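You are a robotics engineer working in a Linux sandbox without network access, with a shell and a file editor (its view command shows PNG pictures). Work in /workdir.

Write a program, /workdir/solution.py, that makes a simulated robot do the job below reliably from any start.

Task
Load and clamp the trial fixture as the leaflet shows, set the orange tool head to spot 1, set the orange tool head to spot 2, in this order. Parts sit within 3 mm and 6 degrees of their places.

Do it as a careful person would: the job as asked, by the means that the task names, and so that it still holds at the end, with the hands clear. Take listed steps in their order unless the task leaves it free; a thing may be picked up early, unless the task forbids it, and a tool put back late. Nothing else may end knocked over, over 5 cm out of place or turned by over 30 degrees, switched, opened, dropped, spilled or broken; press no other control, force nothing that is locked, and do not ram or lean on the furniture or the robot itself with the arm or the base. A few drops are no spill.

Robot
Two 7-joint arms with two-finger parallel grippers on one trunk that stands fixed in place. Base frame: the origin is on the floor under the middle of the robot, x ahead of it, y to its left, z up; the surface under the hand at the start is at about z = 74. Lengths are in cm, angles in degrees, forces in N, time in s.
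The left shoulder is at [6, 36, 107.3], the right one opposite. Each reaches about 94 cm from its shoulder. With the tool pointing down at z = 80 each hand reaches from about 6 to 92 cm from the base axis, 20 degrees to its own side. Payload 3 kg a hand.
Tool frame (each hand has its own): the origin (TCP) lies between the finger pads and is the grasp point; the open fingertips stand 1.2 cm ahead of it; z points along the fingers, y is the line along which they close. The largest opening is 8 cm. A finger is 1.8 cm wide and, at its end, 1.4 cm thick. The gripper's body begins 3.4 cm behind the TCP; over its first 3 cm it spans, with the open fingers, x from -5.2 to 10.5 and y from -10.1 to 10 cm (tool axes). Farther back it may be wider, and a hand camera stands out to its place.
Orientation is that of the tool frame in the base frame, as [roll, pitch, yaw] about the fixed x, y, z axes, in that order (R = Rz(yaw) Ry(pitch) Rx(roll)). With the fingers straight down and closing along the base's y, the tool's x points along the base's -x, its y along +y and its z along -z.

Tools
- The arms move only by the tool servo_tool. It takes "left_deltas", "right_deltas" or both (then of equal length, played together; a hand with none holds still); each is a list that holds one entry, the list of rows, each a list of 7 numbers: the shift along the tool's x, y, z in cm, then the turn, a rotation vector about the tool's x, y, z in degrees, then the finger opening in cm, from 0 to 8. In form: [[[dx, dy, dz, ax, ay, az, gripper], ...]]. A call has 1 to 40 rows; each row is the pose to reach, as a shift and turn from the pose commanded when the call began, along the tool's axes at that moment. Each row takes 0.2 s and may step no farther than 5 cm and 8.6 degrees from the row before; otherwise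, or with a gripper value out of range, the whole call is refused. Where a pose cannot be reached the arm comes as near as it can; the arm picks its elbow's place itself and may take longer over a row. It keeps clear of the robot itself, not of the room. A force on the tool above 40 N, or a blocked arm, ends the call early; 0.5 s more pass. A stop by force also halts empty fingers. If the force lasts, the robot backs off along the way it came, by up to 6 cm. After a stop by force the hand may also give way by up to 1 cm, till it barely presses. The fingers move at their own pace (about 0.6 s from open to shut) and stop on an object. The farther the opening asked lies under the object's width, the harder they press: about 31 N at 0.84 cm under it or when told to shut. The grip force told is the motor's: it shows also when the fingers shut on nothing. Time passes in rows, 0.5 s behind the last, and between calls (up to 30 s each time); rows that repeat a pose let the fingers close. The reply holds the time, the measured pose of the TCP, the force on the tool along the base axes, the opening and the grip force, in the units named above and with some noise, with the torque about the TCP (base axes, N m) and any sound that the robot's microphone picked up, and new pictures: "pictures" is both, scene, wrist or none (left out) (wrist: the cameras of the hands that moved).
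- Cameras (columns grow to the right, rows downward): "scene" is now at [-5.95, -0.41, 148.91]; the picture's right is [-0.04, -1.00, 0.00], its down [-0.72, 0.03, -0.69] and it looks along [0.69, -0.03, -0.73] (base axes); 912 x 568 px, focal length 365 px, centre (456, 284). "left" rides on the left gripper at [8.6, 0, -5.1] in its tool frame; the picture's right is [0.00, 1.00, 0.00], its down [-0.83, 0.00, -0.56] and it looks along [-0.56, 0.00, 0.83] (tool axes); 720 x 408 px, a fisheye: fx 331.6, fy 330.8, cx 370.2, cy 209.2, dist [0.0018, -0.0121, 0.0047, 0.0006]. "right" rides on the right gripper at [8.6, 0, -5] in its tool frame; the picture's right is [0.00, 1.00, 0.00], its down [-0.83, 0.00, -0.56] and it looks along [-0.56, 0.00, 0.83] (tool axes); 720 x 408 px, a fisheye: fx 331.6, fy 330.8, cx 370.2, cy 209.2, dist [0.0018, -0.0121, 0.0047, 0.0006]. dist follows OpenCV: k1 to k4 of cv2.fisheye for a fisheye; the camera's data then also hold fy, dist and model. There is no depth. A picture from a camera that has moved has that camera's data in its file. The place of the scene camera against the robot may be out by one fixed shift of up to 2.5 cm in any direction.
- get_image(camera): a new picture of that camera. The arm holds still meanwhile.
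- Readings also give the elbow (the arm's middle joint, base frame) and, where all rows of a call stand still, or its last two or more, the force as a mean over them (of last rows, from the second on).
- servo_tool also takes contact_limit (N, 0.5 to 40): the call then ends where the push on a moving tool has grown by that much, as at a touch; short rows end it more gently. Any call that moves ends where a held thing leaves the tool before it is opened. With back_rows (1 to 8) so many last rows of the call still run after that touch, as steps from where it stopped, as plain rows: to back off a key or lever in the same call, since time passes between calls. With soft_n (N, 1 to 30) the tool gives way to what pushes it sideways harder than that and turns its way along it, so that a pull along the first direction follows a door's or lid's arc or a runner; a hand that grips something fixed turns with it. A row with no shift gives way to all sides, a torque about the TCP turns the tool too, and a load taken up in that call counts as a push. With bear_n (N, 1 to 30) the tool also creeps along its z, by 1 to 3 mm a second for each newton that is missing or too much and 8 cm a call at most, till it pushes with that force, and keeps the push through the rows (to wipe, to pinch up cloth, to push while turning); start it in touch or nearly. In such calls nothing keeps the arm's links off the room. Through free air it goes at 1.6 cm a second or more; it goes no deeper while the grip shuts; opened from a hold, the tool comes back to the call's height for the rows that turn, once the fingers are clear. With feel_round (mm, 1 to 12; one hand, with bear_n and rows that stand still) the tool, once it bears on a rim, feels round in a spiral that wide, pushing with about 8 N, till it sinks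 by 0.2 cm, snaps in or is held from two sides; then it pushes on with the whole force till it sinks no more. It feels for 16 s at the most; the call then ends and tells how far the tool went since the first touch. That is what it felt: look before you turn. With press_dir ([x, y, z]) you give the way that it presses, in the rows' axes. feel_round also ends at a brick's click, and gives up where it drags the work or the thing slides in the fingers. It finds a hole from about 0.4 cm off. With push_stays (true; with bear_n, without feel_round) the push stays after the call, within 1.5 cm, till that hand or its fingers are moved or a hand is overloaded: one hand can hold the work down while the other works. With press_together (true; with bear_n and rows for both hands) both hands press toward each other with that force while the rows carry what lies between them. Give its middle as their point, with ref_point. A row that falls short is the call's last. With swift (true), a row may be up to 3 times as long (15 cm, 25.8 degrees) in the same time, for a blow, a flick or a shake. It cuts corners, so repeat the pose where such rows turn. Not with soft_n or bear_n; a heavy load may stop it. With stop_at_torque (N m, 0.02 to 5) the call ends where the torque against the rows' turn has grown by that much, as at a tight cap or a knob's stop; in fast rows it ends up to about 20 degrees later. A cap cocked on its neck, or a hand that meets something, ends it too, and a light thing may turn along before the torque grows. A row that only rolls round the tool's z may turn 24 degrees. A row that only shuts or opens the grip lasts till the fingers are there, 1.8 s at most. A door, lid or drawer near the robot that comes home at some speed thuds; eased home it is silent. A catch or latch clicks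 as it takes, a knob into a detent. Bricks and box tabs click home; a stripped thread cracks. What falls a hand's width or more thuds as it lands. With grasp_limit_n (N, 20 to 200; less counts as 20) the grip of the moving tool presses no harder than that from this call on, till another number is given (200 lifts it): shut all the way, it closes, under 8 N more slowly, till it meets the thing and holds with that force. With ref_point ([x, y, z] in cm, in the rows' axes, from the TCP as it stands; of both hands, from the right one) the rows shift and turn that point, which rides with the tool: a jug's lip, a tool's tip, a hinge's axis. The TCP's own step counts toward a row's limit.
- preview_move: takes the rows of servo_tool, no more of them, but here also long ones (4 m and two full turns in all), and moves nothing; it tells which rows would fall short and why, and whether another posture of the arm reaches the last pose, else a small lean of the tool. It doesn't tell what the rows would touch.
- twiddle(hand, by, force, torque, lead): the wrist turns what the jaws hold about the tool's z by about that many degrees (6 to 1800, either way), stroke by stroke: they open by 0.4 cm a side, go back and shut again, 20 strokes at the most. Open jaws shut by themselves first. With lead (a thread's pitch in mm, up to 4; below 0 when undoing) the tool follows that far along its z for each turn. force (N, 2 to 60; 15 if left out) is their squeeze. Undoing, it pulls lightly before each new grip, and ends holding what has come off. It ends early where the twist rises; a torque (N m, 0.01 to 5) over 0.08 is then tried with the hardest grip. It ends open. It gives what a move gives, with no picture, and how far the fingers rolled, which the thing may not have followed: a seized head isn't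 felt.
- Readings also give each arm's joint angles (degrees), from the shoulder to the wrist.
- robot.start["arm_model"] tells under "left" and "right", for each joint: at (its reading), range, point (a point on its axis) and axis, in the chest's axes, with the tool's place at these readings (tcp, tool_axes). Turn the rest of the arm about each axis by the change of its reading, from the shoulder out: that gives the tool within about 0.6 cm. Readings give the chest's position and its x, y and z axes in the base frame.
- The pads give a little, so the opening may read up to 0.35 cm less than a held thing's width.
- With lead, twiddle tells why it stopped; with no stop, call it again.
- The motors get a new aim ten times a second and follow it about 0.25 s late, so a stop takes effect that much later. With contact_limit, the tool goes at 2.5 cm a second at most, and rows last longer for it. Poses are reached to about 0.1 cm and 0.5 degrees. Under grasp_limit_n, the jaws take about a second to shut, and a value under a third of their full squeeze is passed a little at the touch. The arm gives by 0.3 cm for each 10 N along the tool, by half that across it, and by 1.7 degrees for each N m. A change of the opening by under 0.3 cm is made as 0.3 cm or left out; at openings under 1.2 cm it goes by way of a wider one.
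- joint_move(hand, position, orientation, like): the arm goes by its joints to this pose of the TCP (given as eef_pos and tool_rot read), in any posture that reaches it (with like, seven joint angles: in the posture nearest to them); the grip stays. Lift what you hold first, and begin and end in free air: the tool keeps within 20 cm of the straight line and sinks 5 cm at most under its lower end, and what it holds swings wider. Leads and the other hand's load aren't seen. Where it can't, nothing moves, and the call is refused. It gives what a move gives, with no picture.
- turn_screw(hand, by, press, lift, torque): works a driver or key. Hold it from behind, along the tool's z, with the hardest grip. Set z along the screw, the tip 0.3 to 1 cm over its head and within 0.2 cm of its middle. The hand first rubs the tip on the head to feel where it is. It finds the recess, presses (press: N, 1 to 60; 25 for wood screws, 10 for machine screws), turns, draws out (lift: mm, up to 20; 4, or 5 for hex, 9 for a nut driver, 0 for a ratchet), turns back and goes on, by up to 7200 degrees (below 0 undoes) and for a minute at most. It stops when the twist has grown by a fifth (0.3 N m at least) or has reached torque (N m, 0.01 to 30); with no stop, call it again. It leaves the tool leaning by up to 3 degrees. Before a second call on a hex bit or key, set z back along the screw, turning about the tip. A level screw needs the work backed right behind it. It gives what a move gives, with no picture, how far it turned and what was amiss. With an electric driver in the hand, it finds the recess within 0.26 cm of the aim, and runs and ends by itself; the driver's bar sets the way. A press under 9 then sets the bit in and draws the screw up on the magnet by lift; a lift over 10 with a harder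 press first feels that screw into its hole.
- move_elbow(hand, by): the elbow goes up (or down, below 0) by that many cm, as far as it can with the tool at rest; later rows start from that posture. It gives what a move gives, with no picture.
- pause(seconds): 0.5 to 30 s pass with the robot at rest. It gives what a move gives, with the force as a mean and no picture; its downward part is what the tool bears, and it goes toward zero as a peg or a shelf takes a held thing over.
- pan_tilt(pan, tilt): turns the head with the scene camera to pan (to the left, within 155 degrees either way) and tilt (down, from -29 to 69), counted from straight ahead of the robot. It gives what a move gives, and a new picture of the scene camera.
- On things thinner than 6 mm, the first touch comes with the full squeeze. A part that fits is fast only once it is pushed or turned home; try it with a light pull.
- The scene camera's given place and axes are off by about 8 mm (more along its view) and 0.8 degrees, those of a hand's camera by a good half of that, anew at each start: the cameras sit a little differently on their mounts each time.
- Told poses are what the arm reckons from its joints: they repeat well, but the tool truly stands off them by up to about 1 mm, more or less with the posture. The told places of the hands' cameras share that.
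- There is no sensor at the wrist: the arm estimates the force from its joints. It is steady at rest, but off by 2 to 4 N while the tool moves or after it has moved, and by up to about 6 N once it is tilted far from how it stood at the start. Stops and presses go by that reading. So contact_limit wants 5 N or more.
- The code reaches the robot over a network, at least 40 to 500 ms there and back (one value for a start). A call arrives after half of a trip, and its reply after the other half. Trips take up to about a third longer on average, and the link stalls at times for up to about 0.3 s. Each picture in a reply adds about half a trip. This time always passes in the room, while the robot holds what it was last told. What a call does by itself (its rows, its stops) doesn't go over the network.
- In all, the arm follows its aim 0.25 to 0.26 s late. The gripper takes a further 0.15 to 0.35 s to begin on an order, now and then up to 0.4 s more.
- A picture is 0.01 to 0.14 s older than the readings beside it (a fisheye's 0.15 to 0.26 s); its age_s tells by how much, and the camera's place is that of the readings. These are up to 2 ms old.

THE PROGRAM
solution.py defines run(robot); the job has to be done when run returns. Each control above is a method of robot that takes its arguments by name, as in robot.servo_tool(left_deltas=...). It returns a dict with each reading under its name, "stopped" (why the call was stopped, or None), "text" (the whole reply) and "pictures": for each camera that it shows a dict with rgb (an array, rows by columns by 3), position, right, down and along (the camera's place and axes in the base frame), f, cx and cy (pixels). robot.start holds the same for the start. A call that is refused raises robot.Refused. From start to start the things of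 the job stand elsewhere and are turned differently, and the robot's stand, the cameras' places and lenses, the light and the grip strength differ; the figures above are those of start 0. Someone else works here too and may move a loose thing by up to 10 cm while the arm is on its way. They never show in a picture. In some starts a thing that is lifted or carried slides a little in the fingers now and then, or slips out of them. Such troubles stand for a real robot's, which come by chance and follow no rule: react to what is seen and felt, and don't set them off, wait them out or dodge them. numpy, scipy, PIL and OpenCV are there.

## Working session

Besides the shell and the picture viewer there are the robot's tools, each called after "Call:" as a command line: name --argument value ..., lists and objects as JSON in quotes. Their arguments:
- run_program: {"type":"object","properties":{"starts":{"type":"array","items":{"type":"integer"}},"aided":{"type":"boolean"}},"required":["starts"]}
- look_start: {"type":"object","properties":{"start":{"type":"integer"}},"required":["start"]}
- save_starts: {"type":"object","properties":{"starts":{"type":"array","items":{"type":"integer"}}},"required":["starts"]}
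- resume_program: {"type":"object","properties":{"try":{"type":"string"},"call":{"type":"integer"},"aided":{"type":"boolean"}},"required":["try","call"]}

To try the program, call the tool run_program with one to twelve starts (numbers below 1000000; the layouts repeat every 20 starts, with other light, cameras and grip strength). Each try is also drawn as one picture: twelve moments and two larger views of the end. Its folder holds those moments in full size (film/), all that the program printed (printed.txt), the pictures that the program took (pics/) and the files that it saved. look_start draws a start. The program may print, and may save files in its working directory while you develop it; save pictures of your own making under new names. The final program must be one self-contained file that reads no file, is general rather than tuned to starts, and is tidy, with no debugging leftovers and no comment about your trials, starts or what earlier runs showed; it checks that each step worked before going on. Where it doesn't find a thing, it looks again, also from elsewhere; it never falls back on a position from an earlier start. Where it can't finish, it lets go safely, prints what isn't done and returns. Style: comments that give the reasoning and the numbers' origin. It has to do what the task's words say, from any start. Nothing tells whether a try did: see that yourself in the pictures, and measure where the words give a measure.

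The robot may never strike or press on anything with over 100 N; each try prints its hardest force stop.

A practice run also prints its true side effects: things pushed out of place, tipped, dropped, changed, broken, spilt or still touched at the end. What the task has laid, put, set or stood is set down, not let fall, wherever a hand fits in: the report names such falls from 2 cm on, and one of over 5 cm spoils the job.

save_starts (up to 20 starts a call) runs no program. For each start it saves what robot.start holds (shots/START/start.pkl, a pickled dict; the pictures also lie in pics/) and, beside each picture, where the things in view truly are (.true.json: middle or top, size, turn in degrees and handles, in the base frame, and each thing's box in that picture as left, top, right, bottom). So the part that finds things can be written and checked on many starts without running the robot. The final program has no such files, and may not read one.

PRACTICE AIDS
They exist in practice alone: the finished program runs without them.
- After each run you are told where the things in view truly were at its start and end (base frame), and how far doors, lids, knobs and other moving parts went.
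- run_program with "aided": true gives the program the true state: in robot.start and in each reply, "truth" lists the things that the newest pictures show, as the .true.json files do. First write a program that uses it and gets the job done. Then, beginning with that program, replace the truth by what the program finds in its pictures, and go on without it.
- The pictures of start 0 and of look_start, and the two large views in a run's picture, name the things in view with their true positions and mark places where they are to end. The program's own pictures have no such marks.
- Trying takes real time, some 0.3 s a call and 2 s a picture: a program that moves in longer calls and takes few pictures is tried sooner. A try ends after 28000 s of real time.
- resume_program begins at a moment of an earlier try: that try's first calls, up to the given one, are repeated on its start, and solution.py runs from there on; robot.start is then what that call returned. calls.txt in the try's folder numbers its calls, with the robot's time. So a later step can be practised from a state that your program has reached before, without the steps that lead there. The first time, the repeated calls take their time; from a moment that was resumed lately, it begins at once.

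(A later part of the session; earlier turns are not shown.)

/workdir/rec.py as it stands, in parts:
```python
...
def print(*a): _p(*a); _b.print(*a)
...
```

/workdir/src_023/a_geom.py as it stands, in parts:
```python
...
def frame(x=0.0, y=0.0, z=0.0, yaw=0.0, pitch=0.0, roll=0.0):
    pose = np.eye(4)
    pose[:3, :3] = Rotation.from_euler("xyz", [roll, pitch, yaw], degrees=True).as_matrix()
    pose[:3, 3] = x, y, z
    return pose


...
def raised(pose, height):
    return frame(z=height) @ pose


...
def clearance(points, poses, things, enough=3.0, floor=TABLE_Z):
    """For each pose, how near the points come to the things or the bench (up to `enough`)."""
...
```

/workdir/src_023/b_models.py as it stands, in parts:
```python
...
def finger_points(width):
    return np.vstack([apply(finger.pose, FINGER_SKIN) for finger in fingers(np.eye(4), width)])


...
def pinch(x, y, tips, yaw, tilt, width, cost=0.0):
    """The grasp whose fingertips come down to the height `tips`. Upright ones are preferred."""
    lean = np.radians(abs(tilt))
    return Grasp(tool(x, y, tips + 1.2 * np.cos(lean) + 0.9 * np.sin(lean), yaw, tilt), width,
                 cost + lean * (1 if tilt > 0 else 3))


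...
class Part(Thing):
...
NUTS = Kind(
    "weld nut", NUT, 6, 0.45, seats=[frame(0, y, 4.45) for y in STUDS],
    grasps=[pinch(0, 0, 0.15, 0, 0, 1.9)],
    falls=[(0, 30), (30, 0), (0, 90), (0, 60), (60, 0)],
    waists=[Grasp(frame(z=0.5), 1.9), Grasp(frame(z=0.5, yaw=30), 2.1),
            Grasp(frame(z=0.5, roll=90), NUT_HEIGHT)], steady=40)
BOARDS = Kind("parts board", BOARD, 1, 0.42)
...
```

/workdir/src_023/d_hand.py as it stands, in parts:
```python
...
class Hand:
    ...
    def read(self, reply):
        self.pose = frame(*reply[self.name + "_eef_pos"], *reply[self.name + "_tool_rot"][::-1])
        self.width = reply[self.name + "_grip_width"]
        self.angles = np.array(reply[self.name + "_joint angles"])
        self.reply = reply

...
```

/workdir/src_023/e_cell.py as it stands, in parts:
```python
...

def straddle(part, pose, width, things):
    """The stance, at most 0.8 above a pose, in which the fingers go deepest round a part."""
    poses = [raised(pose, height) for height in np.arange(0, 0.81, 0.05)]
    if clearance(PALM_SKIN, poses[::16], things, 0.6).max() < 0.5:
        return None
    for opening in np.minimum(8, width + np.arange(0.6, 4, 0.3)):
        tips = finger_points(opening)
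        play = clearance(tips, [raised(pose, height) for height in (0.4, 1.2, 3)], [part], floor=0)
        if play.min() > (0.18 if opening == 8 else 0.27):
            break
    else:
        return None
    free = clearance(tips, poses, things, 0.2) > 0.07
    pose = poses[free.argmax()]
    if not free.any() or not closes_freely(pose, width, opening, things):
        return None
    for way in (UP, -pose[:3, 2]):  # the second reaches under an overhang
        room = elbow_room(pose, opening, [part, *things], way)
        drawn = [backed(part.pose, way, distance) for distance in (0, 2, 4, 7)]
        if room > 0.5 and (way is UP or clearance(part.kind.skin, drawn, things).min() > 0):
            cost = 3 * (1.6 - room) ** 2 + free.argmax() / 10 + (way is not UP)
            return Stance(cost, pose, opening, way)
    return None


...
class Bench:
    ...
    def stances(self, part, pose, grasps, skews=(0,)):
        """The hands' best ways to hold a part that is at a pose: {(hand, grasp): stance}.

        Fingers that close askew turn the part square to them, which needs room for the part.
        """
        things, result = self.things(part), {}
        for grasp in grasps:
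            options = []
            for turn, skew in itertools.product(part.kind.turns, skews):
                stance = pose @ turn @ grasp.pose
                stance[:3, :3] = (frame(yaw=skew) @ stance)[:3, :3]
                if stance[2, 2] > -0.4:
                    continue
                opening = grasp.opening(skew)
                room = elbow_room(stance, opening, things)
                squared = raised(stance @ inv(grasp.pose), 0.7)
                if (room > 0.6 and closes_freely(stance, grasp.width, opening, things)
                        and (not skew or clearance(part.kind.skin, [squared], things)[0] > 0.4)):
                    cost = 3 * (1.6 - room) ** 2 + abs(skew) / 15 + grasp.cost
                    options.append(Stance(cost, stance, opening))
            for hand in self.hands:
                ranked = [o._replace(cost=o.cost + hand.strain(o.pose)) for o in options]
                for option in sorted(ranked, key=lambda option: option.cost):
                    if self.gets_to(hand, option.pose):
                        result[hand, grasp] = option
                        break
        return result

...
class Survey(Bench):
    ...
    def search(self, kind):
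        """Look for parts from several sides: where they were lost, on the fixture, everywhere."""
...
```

```bash
cd /workdir && cat > t48.py <<'EOF'
import glob,re,numpy as np
for f in sorted(glob.glob('runs/0*_start*/log.txt')):
    L=open(f).read().split('\n'); kind=None; out=[]
    for i,l in enumerate(L):
        m=re.search(r'choose (\w+ \w+)',l)
        if m: kind=m.group(1).split()[1]
        if 'hold same' in l:
            m=re.findall(r'\[(.*?)\] ?(\S*)',l)
            try: s=np.array(m[1][0].split(),float)
            except Exception: continue
            if abs(s[2])>0.15 or abs(s[0])>.2 or abs(s[4])>3: out.append('%s x%.2f z%.2f a%.0f (%s/%s)'%(kind,s[0],s[2],s[4],m[0][1],m[1][1]))
        if 'left the tool' in l or 'leaves the tool' in l or 'slipped' in l and '#' in l: out.append(str(kind)+' OUT')
    if out: print(f.split('/')[1],'; '.join(out))
EOF
python t48.py; grep -h "stopped" runs/017*/log.txt | sed 's/.*stopped/stopped/' | cut -c1-150 | sort | uniq -c
```

```text
008_start22 pin x-0.27 z0.15 a4 (0.54/0.54); nut x-1.03 z-0.08 a24 (0.41/0.33); nut OUT; nut OUT
009_start43 pin x-0.28 z0.08 a9 (0.52/0.52)
009_start44 pin x-0.23 z0.11 a5 (0.58/0.51); member x-0.01 z0.25 a-0 (0.75/0.76); nut OUT; nut OUT; nut OUT; nut OUT
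009_start49 pin x-0.88 z0.89 a1 (0.21/0.32); pin x0.40 z-0.53 a1 (0.32/0.32); pin x0.38 z-0.51 a1 (0.3/0.32)
009_start50 pin x-0.23 z0.10 a1 (0.58/0.61)
009_start51 pin x-0.35 z0.20 a9 (0.4/0.4); bracket x0.20 z0.16 a-0 (0.76/0.76)
009_start52 pin x-0.76 z0.72 a-0 (0.26/0.27)
009_start54 pin OUT; pin OUT; member x0.02 z0.57 a0 (0.3/0.77)
009_start56 pin x-0.19 z0.18 a1 (0.52/0.58)
009_start59 pin x-0.21 z0.11 a1 (0.61/0.64)
010_start76 member OUT; member OUT; nut OUT; nut OUT; nut OUT; nut OUT; nut x-0.08 z0.42 a-1 (0.21/0.7)
014_start81 member x0.50 z0.23 a7 (0.13/0.39); member x0.34 z-0.07 a8 (0.06/0.48); member x0.33 z-0.12 a8 (0.09/0.47); member x0.02 z0.00 a8 (0.09/0.47); member x-0.77 z-1.15 a0 (0.15/0.71); member x-0.80 z0.28 a5 (0.02/0.56); member OUT; member OUT
014_start84 bracket OUT; bracket OUT
014_start98 pin x-0.14 z0.07 a3 (0.49/0.5); pin OUT; pin OUT; member x0.03 z0.55 a0 (0.31/0.76)
015_start113 pin OUT; pin OUT
015_start116 pin x0.15 z0.02 a-3 (0.57/0.56); member x-0.00 z0.74 a-0 (0.13/0.79); bracket OUT; bracket OUT
016_start122 pin OUT; pin OUT; nut x-0.03 z0.24 a-0 (0.45/0.47)
016_start125 nut x0.02 z0.22 a0 (0.19/0.65)
016_start127 pin x-0.12 z0.07 a4 (0.54/0.53)
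016_start131 nut OUT; nut OUT
017_start131 member OUT; member OUT; bracket OUT; bracket OUT; nut OUT; nut OUT
019_start143 pin x-0.16 z0.05 a6 (0.44/0.44)
020_start147 nut x-0.08 z0.08 a-5 (0.21/0.32)
020_start149 pin OUT; pin OUT; pin OUT; pin OUT; bracket OUT; bracket OUT
021_start160 pin x-0.10 z0.28 a-5 (0.26/0.24)
021_start162 pin OUT; pin OUT; pin x-0.19 z0.31 a-9 (0.14/0.43); pin x0.32 z-0.18 a-1 (0.4/0.44)
021_start165 bracket OUT; bracket OUT; nut x-0.06 z0.22 a-0 (0.49/0.5); nut OUT; nut OUT
022_start160 pin x-0.10 z0.27 a-4 (0.29/0.28); bracket x-0.10 z0.17 a-1 (0.8/0.83)
023_start170 bracket x0.23 z0.05 a0 (0.89/0.89)
023_start179 pin x-0.18 z0.34 a-4 (0.27/0.29)
029_start179 pin x-0.14 z0.37 a-4 (0.25/0.24)
029_start207 nut x-0.02 z0.21 a-1 (0.61/0.61)
029_start245 pin x-0.10 z0.07 a4 (0.47/0.48)
029_start246 pin x-0.19 z0.10 a6 (0.38/0.39)
029_start263 nut x0.17 z-0.16 a-1 (0.32/0.35)
      1 stopped in row 12 (left hand): the held thing left the tool; the commanded pose is now the measured one
      1 stopped in row 12 (left hand): the held thing left the tool; the commanded pose is now the measured one thud
      1 stopped in row 15 (right hand): the held thing left the tool; the commanded pose is now the measured one
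      1 stopped in row 15 (right hand): the held thing left the tool; the commanded pose is now the measured one thud
      1 stopped in row 7 (right hand): the held thing left the tool; the commanded pose is now the measured one
      1 stopped in row 7 (right hand): the held thing left the tool; the commanded pose is now the measured one 
```

```bash
cd /workdir && export OMP_NUM_THREADS=1 && cat ed.py fk.sh && cat > te.py <<'EOF'
import re
def sub(path, old, new):
    s=open(path).read(); assert s.count(old)==1,(path,old,s.count(old)); open(path,'w').write(s.replace(old,new))
sub('src/b_models.py','grasps=[pinch(0, 0, 0.15, 0, 0, 1.9)],','grasps=[pinch(0, 0, 0.2, 0, 0, 1.9)],')
sub('src/e_cell.py','''def straddle(part''','''def may_snag(pose, width, opening, things):
    """Whether fingertips that came 3 mm too low would pass beside a ledge and close on it."""
    wide, narrow = (clearance(finger_points(span), [raised(pose, -0.3)], things, 0.5)[0]
                    for span in (opening + 0.6, width))
    return narrow < 0 < wide


def straddle(part''')
sub('src/e_cell.py','''                    cost = 3 * (1.6 - room) ** 2 + abs(skew) / 15 + grasp.cost
''','''                    cost = (3 * (1.6 - room) ** 2 + abs(skew) / 15 + grasp.cost
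                            + 3 * may_snag(stance, grasp.width, opening, things))
''')
EOF
python te.py && ./mk.sh && sed -n '/^def clearance/,/^$/p' src/a_geom.py && cat > t49.py <<'EOF'
from solution import *
b=Part(BOARDS,frame(50,0,74))
for x in (0,-6):
  for dz in (0,-0.1):
    print([yaw for yaw in range(-90,91,2) if may_snag(frame(50+x,3,76.6+dz,yaw)@NUTS.grasps[0].pose,1.9,3.3,[b])])
EOF
python t49.py
```

```text
def ed(p,*pairs):
    s=open(p).read()
    for a,b in pairs:
        if isinstance(a,tuple): a=s[s.index(a[0]):s.index(a[1],s.index(a[0])) if a[1] else None]
        assert s.count(a)==1,(s.count(a),a)
        s=s.replace(a,b)
    open(p,'w').write(s)
#!/bin/sh
cd /workdir; export OMP_NUM_THREADS=1; cp fake.out fake.old 2>/dev/null; python fake.py 0 1 2 3 4 5 6 7 8 9 > o1 2>&1 & python fake.py 10 11 12 13 14 15 16 17 18 19 > o2 2>&1; wait; cat o1 o2 > fake.out; grep -A12 Traceback fake.out | tail -5; grep '^[0-9]' fake.out | awk '{printf "%s %s %s %s%s; ", $1,$3,$6, gsub(/ASIDE/,""), ($0~/FAIL|UNREACH|Error/?" BAD":"")}'
1821 solution.py
def clearance(points, poses, things, enough=3.0, floor=TABLE_Z):
    """For each pose, how near the points come to the things or the bench (up to `enough`)."""
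    points = np.array([apply(pose, points) for pose in poses])
    least = np.minimum(enough, points[..., 2] - floor)
    for thing in things:
        corners = apply(thing.pose, thing.shape.corners)
        close = np.ones(least.shape, bool)
        for axis, (low, high) in enumerate(zip(corners.min(0) - enough, corners.max(0) + enough)):
            close &= (points[..., axis] > low) & (points[..., axis] < high)
        if close.any():
            distance = thing.shape.distance(apply(inv(thing.pose), points[close]))
            least[close] = np.minimum(least[close], distance)
    return least.min(1)
[-48, -46, -44, -42, -40, -38, -36, -34, -32, -30, -28, -26, -24, -22, 22, 24, 26, 28, 30, 32, 34, 36, 38, 40, 42, 44, 46, 48]Traceback (most recent call last):
  File "/workdir/t49.py", line 5, in <module>
    print([yaw for yaw in range(-90,91,2) if may_snag(frame(50+x,3,76.6+dz,yaw)@NUTS.grasps[0].pose,1.9,3.3,[b])])
    ~~~~~^^^^^^^^^^^^^^^^^^^^^^^^^^^^^^^^^^^^^^^^^^^^^^^^^^^^^^^^^^^^^^^^^^^^^^^^^^^^^^^^^^^^^^^^^^^^^^^^^^^^^^^^^
  File "/workdir/solution.py", line 1793, in print
    def print(*a): _p(*a); _b.print(*a)
                   ~~^^^^
  File "/workdir/solution.py", line 1792, in _p
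    def _p(*a): _b.print(*a, file=_log); _log.flush()
                                         ^^^^^^^^^^
AttributeError: 'NoneType' object has no attribute 'flush'
```

```bash
cd /workdir && export OMP_NUM_THREADS=1 && grep -n "may_snag" -A1 src/*.py | head; grep -n "pinch(0, 0, 0" src/b_models.py; sed -i '1a from builtins import print' t49.py && python t49.py && ./fk.sh
```

```text
src/e_cell.py:35:def may_snag(pose, width, opening, things):
src/e_cell.py-36-    """Whether fingertips that came 3 mm too low would pass beside a ledge and close on it."""
--
src/e_cell.py:187:                            + 3 * may_snag(stance, grasp.width, opening, things))
src/e_cell.py-188-                    options.append(Stance(cost, stance, opening))
193:    grasps=[pinch(0, 0, 0.2, 0, 0, 1.9)],
[-48, -46, -44, -42, -40, -38, -36, -34, -32, -30, -28, -26, -24, -22, 22, 24, 26, 28, 30, 32, 34, 36, 38, 40, 42, 44, 46, 48]
[-48, -46, -44, -42, -40, -38, -36, -34, -32, -30, -28, -26, -24, -22, 22, 24, 26, 28, 30, 32, 34, 36, 38, 40, 42, 44, 46, 48]
[-48, -46, -44, -42, -40, -38, -36, -34, -32, -30, -28, -26, -24, -22, 22, 24, 26, 28, 30, 32, 34, 36, 38, 40, 42, 44, 46, 48]
[-48, -46, -44, -42, -40, -38, -36, -34, -32, -30, -28, -26, -24, -22, 22, 24, 26, 28, 30, 32, 34, 36, 38, 40, 42, 44, 46, 48]
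0 c131 (0.83, 0; 1 c130 (0.82, 0; 2 c135 (0.82, 0; 3 c131 (0.83, 0; 4 c146 (0.82, 1; 5 c132 (0.82, 0; 6 c158 (0.82, 2; 7 c131 (0.82, 0; 8 c132 (0.83, 0; 9 c130 (0.82, 0; 10 c133 (0.83, 0; 11 c130 (0.38, 0; 12 c146 (0.83, 1; 13 c130 (0.83, 0; 14 c146 (0.83, 1; 15 c132 (0.83, 0; 16 c131 (0.83, 0; 17 c131 (0.83, 0; 18 c132 (0.83, 0; 19 c133 (0.83, 0; 
```

Call:
run_program --starts '[263,300,301,302,308,309,310,311]'

```text
start 263: the program ran to its end; ended at 612 s after 224 calls; force stops 0; side effects: none; picture: runs/030_start263/film.png
truly, at the start (base frame, cm): locating pin middle [74.2, -16.6, 76.1], turned 144.0 degrees; seat bracket middle [58.4, 52.2, 76.0], turned -112.0 degrees; locating pin middle [48.2, -30.3, 76.1], turned -99.0 degrees; seat bracket middle [46.7, 7.5, 76.0], turned -173.0 degrees; short cross member middle [60.0, -22.2, 74.8], turned 0.0 degrees; black weld nut middle [55.4, -36.8, 77.1], turned -87.0 degrees; black weld nut middle [55.8, -42.8, 77.1], turned -70.0 degrees; black weld nut middle [61.4, -36.5, 77.1], turned -53.0 degrees; black weld nut middle [61.8, -42.5, 77.1], turned -36.0 degrees; orange tool head middle [69.5, 27.5, 84.5], slid to 0.0 (shut 0.0, open 34.5); left toggle clamp middle [53.5, 8.5, 81.8], turned to 85.0 degrees (shut 0.0, open 85.0); right toggle clamp middle [53.5, -4.5, 81.8], turned to 85.0 degrees (shut 0.0, open 85.0); grey parts board middle [61.6, -39.5, 75.3], turned -87.0 degrees
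truly, at the end (base frame, cm): locating pin middle [62.0, -10.8, 77.9], turned -155.0 degrees; seat bracket middle [62.1, 8.6, 80.2], turned -90.0 degrees; locating pin middle [62.0, 14.8, 77.9], turned -35.0 degrees; seat bracket middle [62.0, -4.6, 80.2], turned -90.0 degrees; short cross member middle [62.0, 2.0, 78.8], turned 90.0 degrees; black weld nut middle [62.0, 10.9, 79.0], turned -90.0 degrees; black weld nut middle [62.0, -2.1, 79.0], turned -90.0 degrees; black weld nut middle [62.0, -7.0, 79.0], turned -150.0 degrees; black weld nut middle [62.0, 6.1, 79.0], turned -30.0 degrees; orange tool head middle [69.5, -4.5, 84.5], slid to 32.01 (shut 0.0, open 34.5); grey parts board middle [61.6, -39.5, 75.3], turned -87.0 degrees
truly, parts that move: orange tool head slides from 0 (shut) to 345 (open) mm: 0 at the start, 0 to 320.2 on the way, 320.1 at the end; left toggle clamp turns from 0 (shut) to 85 (open) degrees: 85 at the start, 0.2 to 85 on the way, 0.2 at the end; right toggle clamp turns from 0 (shut) to 85 (open) degrees: 85 at the start, -0 to 85 on the way, -0 at the end
The job is done.

start 300: the program ran to its end; ended at 575 s after 222 calls; force stops 0; side effects: none; picture: runs/030_start300/film.png
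truly, at the start (base frame, cm): locating pin middle [55.5, -11.3, 76.1], turned 45.0 degrees; seat bracket middle [70.3, 47.2, 76.0], turned 104.0 degrees; locating pin middle [44.0, -9.3, 76.1], turned -70.0 degrees; seat bracket middle [47.1, 29.3, 76.0], turned 127.0 degrees; short cross member middle [59.1, -18.7, 74.8], turned 3.0 degrees; black weld nut middle [56.2, -31.3, 77.1], turned -75.0 degrees; black weld nut middle [57.7, -37.1, 77.1], turned -58.0 degrees; black weld nut middle [61.9, -29.7, 77.1], turned -41.0 degrees; black weld nut middle [63.5, -35.5, 77.1], turned -24.0 degrees; orange tool head middle [69.5, 32.5, 84.5], slid to 0.0 (shut 0.0, open 34.5); left toggle clamp middle [53.5, 13.5, 81.8], turned to 85.0 degrees (shut 0.0, open 85.0); grey parts board middle [62.7, -32.6, 75.3], turned -75.0 degrees; right toggle clamp middle [53.5, 0.5, 81.8], turned to 85.0 degrees (shut 0.0, open 85.0); leaflet middle [89.9, 7.3, 87.3], turned -91.0 degrees
truly, at the end (base frame, cm): locating pin middle [62.0, -5.8, 77.9], turned 76.0 degrees; seat bracket middle [62.0, 13.6, 80.2], turned -89.0 degrees; locating pin middle [62.0, 19.8, 77.9], turned -113.0 degrees; seat bracket middle [62.0, 0.5, 80.2], turned -90.0 degrees; short cross member middle [61.9, 6.9, 78.8], turned 90.0 degrees; black weld nut middle [62.1, 15.9, 79.0], turned -90.0 degrees; black weld nut middle [62.0, 2.9, 79.0], turned -90.0 degrees; black weld nut middle [62.0, -1.9, 79.0], turned -150.0 degrees; black weld nut middle [62.0, 11.1, 79.0], turned -30.0 degrees; orange tool head middle [69.5, 0.5, 84.5], slid to 32.01 (shut 0.0, open 34.5); grey parts board middle [62.7, -32.6, 75.3], turned -75.0 degrees
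truly, parts that move: orange tool head slides from 0 (shut) to 345 (open) mm: 0 at the start, 0 to 320.2 on the way, 320.1 at the end; left toggle clamp turns from 0 (shut) to 85 (open) degrees: 85 at the start, 0.2 to 85 on the way, 0.2 at the end; right toggle clamp turns from 0 (shut) to 85 (open) degrees: 85 at the start, 0 to 85 on the way, 0 at the end
The job is done.

start 301: the program ran to its end; ended at 885 s after 260 calls; force stops 0; side effects: none; picture: runs/030_start301/film.png
truly, at the start (base frame, cm): locating pin middle [61.7, -31.3, 76.1], turned 110.0 degrees; seat bracket middle [55.5, 62.3, 76.0], turned -60.0 degrees; locating pin middle [43.2, -13.7, 76.1], turned 57.0 degrees; seat bracket middle [46.7, 39.3, 76.0], turned -42.0 degrees; short cross member middle [56.3, -4.7, 74.8], turned 3.0 degrees; black weld nut middle [50.6, -17.2, 77.1], turned -92.0 degrees; black weld nut middle [50.4, -23.2, 77.1], turned -75.0 degrees; black weld nut middle [56.6, -17.4, 77.1], turned -58.0 degrees; black weld nut middle [56.4, -23.4, 77.1], turned -41.0 degrees; orange tool head middle [69.5, 42.5, 84.5], slid to 0.0 (shut 0.0, open 34.5); left toggle clamp middle [53.5, 23.5, 81.8], turned to 85.0 degrees (shut 0.0, open 85.0); right toggle clamp middle [53.5, 10.5, 81.8], turned to 85.0 degrees (shut 0.0, open 85.0); grey parts board middle [56.5, -20.4, 75.3], turned -92.0 degrees; leaflet middle [88.6, 17.1, 87.3], turned -90.0 degrees
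truly, at the end (base frame, cm): locating pin middle [62.0, 4.2, 77.9], turned 169.0 degrees; seat bracket middle [62.1, 10.5, 80.2], turned -90.0 degrees; locating pin middle [62.0, 29.8, 77.9], turned -139.0 degrees; seat bracket middle [62.0, 23.5, 80.2], turned -90.0 degrees; short cross member middle [62.1, 17.0, 78.8], turned -90.0 degrees; black weld nut middle [61.9, 25.9, 79.0], turned -30.0 degrees; black weld nut middle [62.0, 8.1, 79.0], turned -150.0 degrees; black weld nut middle [62.1, 21.1, 79.0], turned 30.0 degrees; black weld nut middle [62.0, 12.9, 79.0], turned -90.0 degrees; orange tool head middle [69.5, 10.5, 84.5], slid to 32.03 (shut 0.0, open 34.5); left toggle clamp middle [57.1, 23.5, 83.3], turned to 0.0 degrees (shut 0.0, open 85.0)
truly, parts that move: orange tool head slides from 0 (shut) to 345 (open) mm: 0 at the start, 0 to 320.6 on the way, 320.3 at the end; left toggle clamp turns from 0 (shut) to 85 (open) degrees: 85 at the start, 0 to 85 on the way, 0 at the end; right toggle clamp turns from 0 (shut) to 85 (open) degrees: 85 at the start, -0 to 85 on the way, -0 at the end
load seat bracket 1: stopped in row 9 (left hand): the held thing left the tool; the commanded pose is now the measured one
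load weld nut 3: stopped in row 7 (left hand): the held thing left the tool; the commanded pose is now the measured one
The job is done.

start 302: the program ran to its end; ended at 546 s after 208 calls; force stops 0; side effects: none; picture: runs/030_start302/film.png
truly, at the start (base frame, cm): locating pin middle [41.5, 6.0, 76.1], turned 79.0 degrees; seat bracket middle [39.2, 49.7, 76.0], turned -49.0 degrees; locating pin middle [36.0, -9.3, 76.1], turned -123.0 degrees; seat bracket middle [37.7, 13.9, 76.0], turned 123.0 degrees; short cross member middle [50.9, -0.4, 74.8], turned -1.0 degrees; black weld nut middle [39.0, -12.7, 77.1], turned -83.0 degrees; black weld nut middle [39.7, -18.6, 77.1], turned -66.0 degrees; black weld nut middle [45.0, -12.0, 77.1], turned -49.0 degrees; black weld nut middle [45.6, -18.0, 77.1], turned -32.0 degrees; orange tool head middle [59.5, 47.5, 84.5], slid to 0.0 (shut 0.0, open 34.5); left toggle clamp middle [43.5, 28.5, 81.8], turned to 85.0 degrees (shut 0.0, open 85.0); right toggle clamp middle [43.5, 15.5, 81.8], turned to 85.0 degrees (shut 0.0, open 85.0); grey parts board middle [45.3, -15.0, 75.3], turned -83.0 degrees; leaflet middle [85.8, 18.3, 87.3], turned -105.0 degrees
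truly, at the end (base frame, cm): locating pin middle [52.0, 9.2, 77.9], turned 109.0 degrees; seat bracket middle [52.1, 28.5, 80.2], turned -90.0 degrees; locating pin middle [52.0, 34.8, 77.9], turned 41.0 degrees; seat bracket middle [52.1, 15.6, 80.2], turned -90.0 degrees; short cross member middle [52.0, 22.0, 78.8], turned 90.0 degrees; black weld nut middle [52.0, 26.1, 79.0], turned -30.0 degrees; black weld nut middle [52.0, 17.9, 79.0], turned 30.0 degrees; black weld nut middle [52.1, 30.9, 79.0], turned 30.0 degrees; black weld nut middle [52.0, 13.0, 79.0], turned 30.0 degrees; orange tool head middle [59.5, 15.5, 84.5], slid to 32.01 (shut 0.0, open 34.5); left toggle clamp middle [47.1, 28.5, 83.3], turned to -0.0 degrees (shut 0.0, open 85.0)
truly, parts that move: orange tool head slides from 0 (shut) to 345 (open) mm: 0 at the start, 0 to 320.1 on the way, 320.1 at the end; left toggle clamp turns from 0 (shut) to 85 (open) degrees: 85 at the start, -0 to 85 on the way, -0 at the end; right toggle clamp turns from 0 (shut) to 85 (open) degrees: 85 at the start, -0 to 85 on the way, -0 at the end
The job is done.

start 308: the program ran to its end; ended at 619 s after 217 calls; force stops 0; side effects: none; picture: runs/030_start308/film.png
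truly, at the start (base frame, cm): locating pin middle [45.7, 5.2, 76.1], turned -61.0 degrees; seat bracket middle [53.7, 49.1, 76.0], turned -26.0 degrees; locating pin middle [46.9, -37.3, 76.1], turned -22.0 degrees; seat bracket middle [45.8, 29.4, 76.0], turned -74.0 degrees; short cross member middle [64.4, -9.6, 74.8], turned -173.0 degrees; black weld nut middle [55.1, -22.6, 77.1], turned -91.0 degrees; black weld nut middle [55.1, -28.6, 77.1], turned -74.0 degrees; black weld nut middle [61.1, -22.7, 77.1], turned -57.0 degrees; black weld nut middle [61.1, -28.7, 77.1], turned -40.0 degrees; orange tool head middle [69.5, 37.5, 84.5], slid to 0.0 (shut 0.0, open 34.5); left toggle clamp middle [53.5, 18.5, 81.8], turned to 85.0 degrees (shut 0.0, open 85.0); right toggle clamp middle [53.5, 5.5, 81.8], turned to 85.0 degrees (shut 0.0, open 85.0); grey parts board middle [61.1, -25.7, 75.3], turned -91.0 degrees
truly, at the end (base frame, cm): locating pin middle [62.0, 24.8, 77.9], turned 163.0 degrees; seat bracket middle [62.0, 18.5, 80.2], turned -90.0 degrees; locating pin middle [62.0, -0.8, 77.9], turned 37.0 degrees; seat bracket middle [62.1, 5.4, 80.2], turned -90.0 degrees; short cross member middle [61.9, 11.9, 78.8], turned -90.0 degrees; black weld nut middle [62.1, 20.9, 79.0], turned -30.0 degrees; black weld nut middle [62.0, 7.9, 79.0], turned -90.0 degrees; black weld nut middle [62.0, 3.1, 79.0], turned -150.0 degrees; black weld nut middle [62.0, 16.0, 79.0], turned -30.0 degrees; orange tool head middle [69.5, 5.5, 84.5], slid to 32.04 (shut 0.0, open 34.5)
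truly, parts that move: orange tool head slides from 0 (shut) to 345 (open) mm: 0 at the start, 0 to 320.4 on the way, 320.4 at the end; left toggle clamp turns from 0 (shut) to 85 (open) degrees: 85 at the start, -0 to 85 on the way, -0 at the end; right toggle clamp turns from 0 (shut) to 85 (open) degrees: 85 at the start, -0 to 85 on the way, 0 at the end
The job is done.

start 309: the program ran to its end; ended at 566 s after 191 calls; force stops 0; side effects: none; picture: runs/030_start309/film.png
truly, at the start (base frame, cm): locating pin middle [74.5, -21.4, 76.1], turned 19.0 degrees; seat bracket middle [47.5, 45.5, 76.0], turned -137.0 degrees; locating pin middle [62.5, -10.3, 76.1], turned 117.0 degrees; seat bracket middle [46.8, 19.3, 76.0], turned 46.0 degrees; short cross member middle [46.2, -5.5, 74.8], turned -84.0 degrees; black weld nut middle [51.6, -25.6, 77.1], turned -100.0 degrees; black weld nut middle [50.5, -31.5, 77.1], turned -83.0 degrees; black weld nut middle [57.5, -26.6, 77.1], turned -66.0 degrees; black weld nut middle [56.5, -32.5, 77.1], turned -49.0 degrees; orange tool head middle [69.5, 32.5, 84.5], slid to 0.0 (shut 0.0, open 34.5); left toggle clamp middle [53.5, 13.5, 81.8], turned to 85.0 degrees (shut 0.0, open 85.0); grey parts board middle [57.0, -29.5, 75.3], turned -100.0 degrees; right toggle clamp middle [53.5, 0.5, 81.8], turned to 85.0 degrees (shut 0.0, open 85.0)
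truly, at the end (base frame, cm): locating pin middle [62.0, -5.8, 77.9], turned 79.0 degrees; seat bracket middle [62.1, 13.6, 80.2], turned -90.0 degrees; locating pin middle [62.0, 19.8, 77.9], turned 90.0 degrees; seat bracket middle [62.0, 0.5, 80.2], turned -90.0 degrees; short cross member middle [62.1, 7.0, 78.8], turned -90.0 degrees; black weld nut middle [62.0, 15.9, 79.0], turned -90.0 degrees; black weld nut middle [50.5, -31.5, 77.1], turned -83.0 degrees; black weld nut middle [57.5, -26.6, 77.1], turned -66.0 degrees; black weld nut middle [67.8, -4.0, 76.1], turned -90.0 degrees; orange tool head middle [69.5, 32.5, 84.5], slid to 0.0 (shut 0.0, open 34.5); grey parts board middle [57.0, -29.5, 75.3], turned -100.0 degrees
truly, parts that move: orange tool head slides from 0 (shut) to 345 (open) mm: 0 at the start, 0 to 0 on the way, 0 at the end; left toggle clamp turns from 0 (shut) to 85 (open) degrees: 85 at the start, 85 to 85 on the way, 85 at the end; right toggle clamp turns from 0 (shut) to 85 (open) degrees: 85 at the start, 85 to 85 on the way, 85 at the end
load weld nut 2: stopped in row 21 (right hand): the held thing left the tool; the commanded pose is now the measured one
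load weld nut 2: the weld nut is no longer where it was
load weld nut 2: the weld nut is no longer where it was
load weld nut 2: the weld nut is no longer where it was
load weld nut 2: the weld nut is no longer where it was
load weld nut 2: the weld nut is no longer where it was
Not done: load weld nut 2, load weld nut 3, load weld nut 4, shut clamp 1, shut clamp 2, set the tool head to spot 1, set the tool head to spot 2

start 310: the program ran to its end; ended at 592 s after 220 calls; force stops 0; side effects: none; picture: runs/030_start310/film.png
truly, at the start (base frame, cm): locating pin middle [46.3, -13.1, 76.1], turned 65.0 degrees; seat bracket middle [46.9, 26.3, 76.0], turned -149.0 degrees; locating pin middle [76.7, -31.5, 76.1], turned 78.0 degrees; seat bracket middle [46.1, 15.1, 76.0], turned 33.0 degrees; short cross member middle [65.6, -16.1, 74.8], turned 14.0 degrees; black weld nut middle [54.5, -32.3, 77.1], turned -80.0 degrees; black weld nut middle [55.6, -38.2, 77.1], turned -63.0 degrees; black weld nut middle [60.4, -31.2, 77.1], turned -46.0 degrees; black weld nut middle [61.5, -37.1, 77.1], turned -29.0 degrees; orange tool head middle [69.5, 32.5, 84.5], slid to 0.0 (shut 0.0, open 34.5); left toggle clamp middle [53.5, 13.5, 81.8], turned to 85.0 degrees (shut 0.0, open 85.0); right toggle clamp middle [53.5, 0.5, 81.8], turned to 85.0 degrees (shut 0.0, open 85.0); grey parts board middle [61.0, -34.2, 75.3], turned -80.0 degrees
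truly, at the end (base frame, cm): locating pin middle [62.0, 19.8, 77.9], turned 21.0 degrees; seat bracket middle [62.1, 0.4, 80.2], turned -90.0 degrees; locating pin middle [62.0, -5.8, 77.9], turned 138.0 degrees; seat bracket middle [62.1, 13.5, 80.2], turned -90.0 degrees; short cross member middle [62.0, 6.9, 78.8], turned 90.0 degrees; black weld nut middle [62.0, 15.9, 79.0], turned -90.0 degrees; black weld nut middle [62.0, 2.8, 79.0], turned -90.0 degrees; black weld nut middle [62.0, -1.9, 79.0], turned -150.0 degrees; black weld nut middle [62.0, 11.1, 79.0], turned -31.0 degrees; orange tool head middle [69.5, 0.4, 84.5], slid to 32.04 (shut 0.0, open 34.5); grey parts board middle [61.0, -34.2, 75.3], turned -80.0 degrees
truly, parts that move: orange tool head slides from 0 (shut) to 345 (open) mm: 0 at the start, 0 to 320.5 on the way, 320.4 at the end; left toggle clamp turns from 0 (shut) to 85 (open) degrees: 85 at the start, -0 to 85 on the way, -0 at the end; right toggle clamp turns from 0 (shut) to 85 (open) degrees: 85 at the start, 0.1 to 85 on the way, 0.1 at the end
The job is done.

start 311: the program ran to its end; ended at 533 s after 207 calls; force stops 0; side effects: none; picture: runs/030_start311/film.png
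truly, at the start (base frame, cm): locating pin middle [48.5, -2.1, 76.1], turned -98.0 degrees; seat bracket middle [43.6, 11.0, 76.0], turned -120.0 degrees; locating pin middle [47.5, -48.3, 76.1], turned -93.0 degrees; seat bracket middle [42.0, 0.9, 76.0], turned -175.0 degrees; short cross member middle [57.1, -21.3, 74.8], turned 174.0 degrees; black weld nut middle [45.3, -31.6, 77.1], turned -86.0 degrees; black weld nut middle [45.7, -37.6, 77.1], turned -69.0 degrees; black weld nut middle [51.3, -31.2, 77.1], turned -52.0 degrees; black weld nut middle [51.7, -37.2, 77.1], turned -35.0 degrees; orange tool head middle [64.5, 27.5, 84.5], slid to 0.0 (shut 0.0, open 34.5); left toggle clamp middle [48.5, 8.5, 81.8], turned to 85.0 degrees (shut 0.0, open 85.0); right toggle clamp middle [48.5, -4.5, 81.8], turned to 85.0 degrees (shut 0.0, open 85.0); grey parts board middle [51.5, -34.2, 75.3], turned -86.0 degrees
truly, at the end (base frame, cm): locating pin middle [57.0, -10.8, 77.9], turned 126.0 degrees; seat bracket middle [57.1, -4.6, 80.2], turned -90.0 degrees; locating pin middle [57.0, 14.8, 77.9], turned -17.0 degrees; seat bracket middle [57.0, 8.4, 80.2], turned -90.0 degrees; short cross member middle [57.0, 1.9, 78.8], turned -90.0 degrees; black weld nut middle [57.0, 10.9, 79.0], turned -90.0 degrees; black weld nut middle [57.1, -2.1, 79.0], turned -90.0 degrees; black weld nut middle [57.0, -7.0, 79.0], turned -151.0 degrees; black weld nut middle [57.0, 6.1, 79.0], turned -30.0 degrees; orange tool head middle [64.5, -4.6, 84.5], slid to 32.04 (shut 0.0, open 34.5); grey parts board middle [51.5, -34.2, 75.3], turned -86.0 degrees
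truly, parts that move: orange tool head slides from 0 (shut) to 345 (open) mm: 0 at the start, 0 to 320.5 on the way, 320.4 at the end; left toggle clamp turns from 0 (shut) to 85 (open) degrees: 85 at the start, 0 to 85 on the way, 0 at the end; right toggle clamp turns from 0 (shut) to 85 (open) degrees: 85 at the start, -0 to 85 on the way, 0 at the end
The job is done.
```

```bash
cd /workdir && awk '/left the tool/{f=1} f' runs/030_start309/log.txt | grep -v 'match.* [23] [01]\(\.6\)*$' | sed 's/ j \[[^]]*\]//; s/  */ /g' | cut -c1-150 | head -50
```

```text
 # 135 390.6 r [67.79, 0.38, 86.2] [-180.0, -0.1, -179.7] w 0.0 f [-0.8, 0.5, 1.8] stopped in row 21 (right hand): the held thing left the tool; the c
load weld nut 2: stopped in row 21 (right hand): the held thing left the tool; the commanded pose is now the measured one
 # 136 395.3 r [39.98, -56.0, 105.88] [179.9, 0.0, -179.9] w 0.0 f [-0.4, 0.0, -0.6] 
 # 137 396.5 r [40.0, -56.02, 105.89] [179.9, 0.0, -179.9] w 0.0 f [0.2, -0.2, -1.4] 
 # 138 402.1 l [67.23, 0.49, 93.4] [-180.0, -19.9, 170.0] w 7.96 f [-1.3, 1.3, 1.5] 
 # 139 403.0 l [67.24, 0.51, 93.41] [-180.0, -19.9, 170.0] w 7.96 f [-1.4, 1.5, 1.6] pictures=wrist 
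 # 140 407.3 l [68.64, 3.99, 93.13] [-179.8, -10.0, 80.0] w 7.96 f [-1.8, -0.4, 1.1] 
 # 141 408.2 l [68.65, 3.99, 93.13] [-179.8, -10.0, 80.1] w 7.96 f [-1.8, -0.3, 1.0] pictures=wrist 
 . found weld nut [67.81 -3.96 76.07] -0.11 0.0 0.52
 . choose weld nut 4.66 left [0. 0. 1.4] [67.81 -3.96 77. ] yaw -0.11 tilt -0.0 3.3
 # 142 414.8 l [40.11, 56.12, 106.02] [180.0, 0.0, 180.0] w 7.96 f [1.7, -0.4, -0.1] 
 # 143 416.1 l [40.1, 56.11, 106.05] [179.9, 0.0, 179.9] w 7.96 f [1.4, -0.6, 0.7] 
 # 144 421.9 l [67.87, -3.95, 85.15] [180.0, 0.0, 179.9] w 3.33 f [-0.6, 1.1, 1.1] 
 # 145 422.8 l [67.89, -3.92, 85.16] [180.0, 0.0, 179.9] w 3.33 f [-0.6, 1.3, 1.1] pictures=wrist 
 . match weld nut [67.84 -3.98 75.6 0. -0. 0.71] 0.57 1 1.2
 # 146 424.7 l [67.88, -4.06, 80.06] [179.9, -0.1, -179.1] w 3.33 f [-0.4, 0.3, 0.8] 
 # 147 425.6 l [67.89, -4.05, 80.08] [179.9, -0.1, -179.1] w 3.33 f [-0.5, 0.2, 0.9] pictures=wrist 
 . match weld nut [67.84 -3.97 75.61 0. -0. -0.73] 0.39 1 0.4
load weld nut 2: the weld nut is no longer where it was
 # 148 431.6 l [40.0, 56.21, 105.8] [-179.8, 0.1, -179.9] w 3.33 f [0.9, -0.1, 0.5] 
 # 149 437.0 r [67.62, -3.8, 93.02] [-179.7, -20.0, 137.2] w 7.96 f [-0.7, -0.3, 0.9] 
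 # 150 437.9 r [67.62, -3.82, 93.02] [-179.8, -20.0, 137.2] w 7.96 f [-0.6, -0.2, 0.7] pictures=wrist 
 # 151 442.3 r [65.57, -6.45, 92.67] [-179.7, -9.7, -132.6] w 7.96 f [0.8, -0.6, 0.4] 
 # 152 443.3 r [65.57, -6.44, 92.66] [-179.7, -9.7, -132.7] w 7.96 f [0.7, -0.8, 0.5] pictures=wrist 
 . found weld nut [67.77 -3.96 76.09] 0.21 0.0 0.63
 . choose weld nut 4.61 left [0. 0. 1.4] [67.77 -3.96 77.02] yaw 0.21 tilt -0.0 3.3
 # 153 449.6 r [40.18, -56.13, 106.01] [179.9, -0.2, -179.8] w 7.96 f [-0.8, 1.0, 0.6] 
 # 154 450.9 r [40.18, -56.14, 106.01] [180.0, -0.2, -179.8] w 7.96 f [-0.8, 1.2, 0.7] 
 # 155 455.7 l [67.56, -4.09, 85.03] [-180.0, -0.1, -179.8] w 3.33 f [-0.3, -0.2, 2.1] 
 # 156 456.7 l [67.56, -4.08, 85.08] [-179.9, 0.0, -179.8] w 3.33 f [-0.2, 0.0, 1.9] pictures=wrist 
 . match weld nut [67.82 -3.98 75.62 0. -0. -0.35] 0.62 1 1.2
 # 157 458.6 l [67.83, -3.94, 80.11] [-179.9, 0.0, 179.7] w 3.33 f [-1.0, 0.9, 3.6] 
 # 158 459.5 l [67.84, -3.94, 80.14] [-179.9, 0.0, 179.7] w 3.33 f [-1.0, 0.8, 3.6] pictures=wrist 
 . match weld nut [67.85 -3.98 75.62 0. -0. -0.3 ] 0.38 1 0.4
load weld nut 2: the weld nut is no longer where it was
 # 159 465.1 l [40.28, 56.02, 106.21] [179.8, 0.0, 179.6] w 3.33 f [0.3, -0.9, 0.2] 
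 # 160 469.4 r [67.65, -4.12, 93.12] [179.8, -19.8, -147.5] w 7.96 f [-1.3, 1.4, 1.0] 
 # 161 470.4 r [67.64, -4.14, 93.14] [179.8, -19.7, -147.6] w 7.96 f [-1.3, 1.4, 0.9] pictures=wrist 
 # 162 474.7 r [69.69, -6.74, 92.69] [179.5, -10.2, -57.4] w 7.96 f [-0.4, -0.4, 0.7] 
 # 163 475.6 r [69.68, -6.74, 92.69] [179.5, -10.2, -57.4] w 7.96 f [-0.4, -0.4, 0.7] pictures=wrist 
 . found weld nut [67.76 -3.97 76.1 ] -0.18 0.0 0.56
 . choose weld nut 4.7 left [0. 0. 1.4] [67.76 -3.97 77.03] yaw -0.18 tilt 0.0 3.3
 # 164 482.8 r [39.82, -56.05, 105.74] [179.6, 0.3, 179.9] w 7.96 f [-0.4, -0.2, 1.3] 
 # 165 484.3 r [39.84, -56.03, 105.78] [179.7, 0.2, 179.9] w 7.96 f [-0.9, -0.8, 0.9] 
 # 166 489.2 l [67.9, -3.96, 85.09] [179.9, 0.1, 179.8] w 3.33 f [-1.2, 2.5, 1.3] 
 # 167 490.1 l [67.9, -3.94, 85.11] [179.9, 0.1, 179.8] w 3.33 f [-1.1, 2.7, 1.2] pictures=wrist 
 . match weld nut [67.8 -3.98 75.63 0. -0. -0.15] 0.59 1 1.2
 # 168 492.0 l [67.78, -3.97, 80.1] [179.9, 0.1, 179.8] w 3.33 f [-1.1, 0.9, 1.3] 
 # 169 493.0 l [67.79, -3.96, 80.12] [179.9, 0.1, 179.8] w 3.33 f [-1.1, 0.7, 1.2] pictures=wrist 
 . match weld nut [67.78 -3.98 75.63 0. 0. -0.5 ] 0.38 1 0.4
```

```bash
cd /workdir && sed -n '1,198p' src/c_vision.py
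```

```text
# ----------------------------------------------------------------------------------- vision

# Colours as (log R/G, log G/B), which shade does not change and a camera's colour cast shifts all
# alike: the bench, steel and floor, and the fixture's plate.
WOOD = np.array([0.28, 0.39])
GREY = np.array([0.0, 0.0])
MAROON = np.array([0.55, 0.05])
COLOURS = (WOOD, GREY, MAROON)


def sample(image, pixels):
    """The image's values at pixel positions of shape (rows, columns, 2); zero outside it."""
    pixels = pixels.astype(np.float32)
    return cv2.remap(image, pixels[..., 0], pixels[..., 1], cv2.INTER_LINEAR)


def camera_pose(picture):
    u, _, vt = np.linalg.svd(np.transpose([picture[k] for k in ("right", "down", "along")]))
    pose = frame(*picture["position"])
    pose[:3, :3] = u @ vt
    return pose


class View:
    """A picture with its camera. `screens` are the things in front of the lens (the fingers)."""

    def __init__(self, picture, pose, screens=()):
        self.pose = pose
        self.screens = list(screens)
        self.focal = np.array([picture["f"], picture.get("fy", picture["f"])])
        self.centre = np.array([picture["cx"], picture["cy"]])
        self.fisheye = picture["dist"] if picture.get("model") == "fisheye" else None
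        rgb = np.asarray(picture["rgb"], np.float32)
        self.image = cv2.GaussianBlur(rgb, (0, 0), 0.7)
        rows, columns = np.indices(rgb.shape[:2])
        self.valid = np.zeros(rgb.shape[:2], np.float32)
        self.valid[3:-3, 3:-3] = 1
        if self.fisheye is not None:  # the lens's image circle ends at about 61 degrees
            radius = np.hypot(columns - self.centre[0], rows - self.centre[1])
            self.valid[radius > 1.05 * self.focal[0]] = 0
        dx = cv2.Sobel(self.image, -1, 1, 0, scale=1 / 8)
        dy = cv2.Sobel(self.image, -1, 0, 1, scale=1 / 8)
        xx, yy, xy = (dx * dx).mean(2), (dy * dy).mean(2), (dx * dy).mean(2)
        # Most of a picture is flat, so the median slope measures the grain.
        self.grain = max(0.5, float(np.sqrt(np.median((xx + yy)[self.valid > 0]))))
        # The edge field: direction as a doubled angle, length near 1 on any clear edge.
        field = np.dstack([xx - yy, 2 * xy]) / (xx + yy + (3 * self.grain) ** 2)[..., None]
        self._fields = {0: field * self.valid[..., None]}

    def project(self, points, camera=None):
        local = apply(inv(self.pose if camera is None else camera), points)
        radius = norm(local[..., :2], axis=-1) + 1e-9
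        if self.fisheye is None:
            scale = 1 / np.maximum(local[..., 2], 1e-3)
        else:
            angle = np.arctan2(radius, local[..., 2])
            scale = angle * np.polyval([*self.fisheye[::-1], 1], angle ** 2) / radius
        return self.centre + self.focal * local[..., :2] * scale[..., None]

    def sees(self, points, things=()):
        seen = sample(self.valid, self.project(points)[None])[0] > 0.99
        for thing in [*self.screens, *things]:
            if seen.any():
                back = inv(thing.pose)
                seen[seen] = ~thing.shape.hides(apply(back, self.pose[:3, 3]),
                                                apply(back, points[seen]))
        return seen

    def outline(self, shape, pose, things=()):
        """The pieces of a shape's edges that show in this picture, in the shape's frame."""
        edges = shape.edges
        to_eye = apply(inv(pose), self.pose[:3, 3]) - edges[:, :3]
        left, right = (to_eye * edges[:, 6:9]).sum(1) > 0, (to_eye * edges[:, 9:]).sum(1) > 0
        edges = edges[np.where(shape.smooth, left ^ right, left | right)]
        return edges[self.sees(apply(pose, edges[:, :3]), [Thing(shape, pose), *things]), :6]

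    def trace(self, edges, pose):
        """Where pieces of edge fall: pixels, normals, and weights (less when under 3 px long)."""
        pixels = self.project(apply(pose, edges[:, :3]))
        along = self.project(apply(pose, edges[:, :3] + 0.01 * edges[:, 3:6])) - pixels
        length = norm(along, axis=1) + 1e-12
        normals = np.c_[along[:, 1], -along[:, 0]] / length[:, None]
        return pixels, normals, np.minimum(1, 100 * length / 3)

    def support(self, pixels, normals, blur=0):
        """From -1 to 1: whether the picture has edges with these normals at these pixels."""
        if blur not in self._fields:
            # Blurring spreads an edge that is some 4 px wide; the gain restores its height.
            self._fields[blur] = (cv2.GaussianBlur(self._fields[0], (0, 0), blur)
                                  * np.float32(np.hypot(1, blur / 2)))
        doubled = np.c_[normals[:, 0] ** 2 - normals[:, 1] ** 2, 2 * normals.prod(1)]
        return (sample(self._fields[blur], pixels) * doubled).sum(-1)

    def nearest_edges(self, pixels, normals, reach):
        """For each pixel the best edge along its normal, near and strong, and a weight for it."""
        steps = np.arange(-2 * reach - 1.5, 2 * reach + 1.6, 0.5)
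        line = pixels[:, None] + steps[:, None] * normals[:, None]
        aside = normals[:, None, ::-1] * [1, -1]
        profile = sum(sample(self.image, line + k * aside) for k in (-1, 0, 1)) / 3
        slope = np.sqrt(((profile[:, 2:] - profile[:, :-2]) ** 2).mean(2))
        before, here, after, steps = slope[:, :-2], slope[:, 1:-1], slope[:, 2:], steps[2:-2]
        clear = here ** 2 / (here ** 2 + (3 * self.grain) ** 2) * (here >= before) * (here > after)
        best = (clear * np.sqrt(here) * np.exp(-0.5 * (steps / reach) ** 2)).argmax(1)
        before, here, after, clear = (a[np.arange(len(best)), best]
                                      for a in (before, here, after, clear))
        peak = np.clip(0.25 * (after - before) / (2 * here - before - after + 1e-6), -0.25, 0.25)
        return pixels + (steps[best] + peak)[:, None] * normals, clear

    def chroma(self):
        """Each pixel's colour, less the cast under which the known colours all show the most."""
        logs = np.log(cv2.GaussianBlur(self.image, (0, 0), 0.8) + 4)
        chroma = logs[..., :2] - logs[..., 1:]
        light = self.image.max(2) * self.valid
        lit = chroma[light >= 0.4 * light.mean()][::11]
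        bins = np.arange(-0.61, 0.62, 0.02)
        shares = [np.histogram2d(*(lit - colour).T, bins)[0] / len(lit) for colour in COLOURS]
        # A colour varies by some 0.05. The small constant lets one of them be out of sight.
        votes = np.prod([2e-5 + cv2.GaussianBlur(share, (0, 0), 2.5) for share in shares], axis=0)
        cast = bins[list(np.unravel_index(votes.argmax(), votes.shape))] + 0.01
        return (chroma - cast).astype(np.float32)

    def likeness(self, colour):
        """From 0 to 1 for each pixel: this colour rather than the other two."""
        share = np.ones(self.valid.shape, np.float32)
        for other in COLOURS:
            if other is not colour:
                way = (self.chroma - other) @ (colour - other) / norm(colour - other) ** 2
                # Bright steel mirrors the bench, so half the way to grey already counts in full.
                share = np.minimum(share, np.clip((way - 0.2) / 0.3, 0, 1))
        return share.astype(np.float32)

    def uncovered(self, things):
        """1 where the picture shows something other than these things or the fingers."""
        mask = self.valid.copy()
        for thing in [*self.screens, *things]:
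            for corners in thing.shape.solids:
                # The lens bends straight edges: take the outline in a flat projection first.
                local = apply(inv(self.pose) @ thing.pose, corners)
                flat = local[:, :2] / np.maximum(local[:, 2:], 0.5)
                ring = local[cv2.convexHull(flat.astype(np.float32), returnPoints=False)[:, 0]]
                ring[:, 2] = np.maximum(ring[:, 2], 0.5)
                ring = np.linspace(ring, np.roll(ring, -1, 0), 12, axis=1).reshape(-1, 3)
                cv2.fillPoly(mask, [self.project(ring, np.eye(4)).round().astype(np.int32)], 0)
        return cv2.erode(mask, np.ones((5, 5), np.uint8))


def agreement(shape, pose, views, things=(), crosswise=False):
    """How well the pictures bear out a shape's edges: about 0.7 where it is, 0 where it isn't.

    With `crosswise`, edges that run along the shape's y axis are left out.
    """
    total, count = 0.0, 8.0  # the start value keeps a glimpse of a few edges from counting much
    for view in views:
        edges = view.outline(shape, pose, things)
        if crosswise:
            edges = edges[abs(edges[:, 4]) < 0.9 * norm(edges[:, 3:], axis=1)]
        if len(edges):
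            pixels, normals, weights = view.trace(edges, pose)
            total += view.support(pixels[None], normals)[0] @ weights
            count += weights.sum()
    return total / count


def best_views(views, shape, pose, things, count):
    """The pictures that show most of a shape from nearest, of those that show a fair part."""
    points = apply(pose, shape.edges[::1 + len(shape.edges) // 25, :3])
    shares = [view.sees(points, things).mean() for view in views]
    merits = [share ** 2 / norm(view.pose[:3, 3] - pose[:3, 3])
              for view, share in zip(views, shares)]
    fair = 0.1 if shape is LEAFLET else 0.3  # pictures of the bench show only the leaflet's foot
    return [views[k] for k in np.argsort(merits)[::-1][:count] if shares[k] > fair]


def scan(shape, poses, views, things, span, step, axes=np.eye(3)[:2]):
    """Slide a shape from each pose over a grid along two axes, and return where it fits best."""
    line = np.arange(-round(span / step), round(span / step) + 1) * step
    shifts = np.array(list(itertools.product(line, line)))
    scores = []
    for pose in poses:
        total, count = np.zeros(len(shifts)), 8.0
        for view in views:
            edges = view.outline(shape, pose, things)
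            edges = edges[::1 + len(edges) // 300]
            if len(edges):
                pixels, normals, weights = view.trace(edges, pose)
                points = apply(pose, edges[:, :3])
                rates = np.array([view.project(points + a / 2) - view.project(points - a / 2)
                                  for a in axes])
                blur = int(min(6, 0.5 * step * np.median(norm(rates, axis=2).max(0))))
                shifted = pixels + np.tensordot(shifts, rates, 1)
                total += view.support(shifted, normals, blur) @ weights
                count += weights.sum()
        scores.append(total / count)
    start, shift = np.unravel_index(np.argmax(scores), np.shape(scores))
    return frame(*shifts[shift] @ axes) @ poses[start]
```

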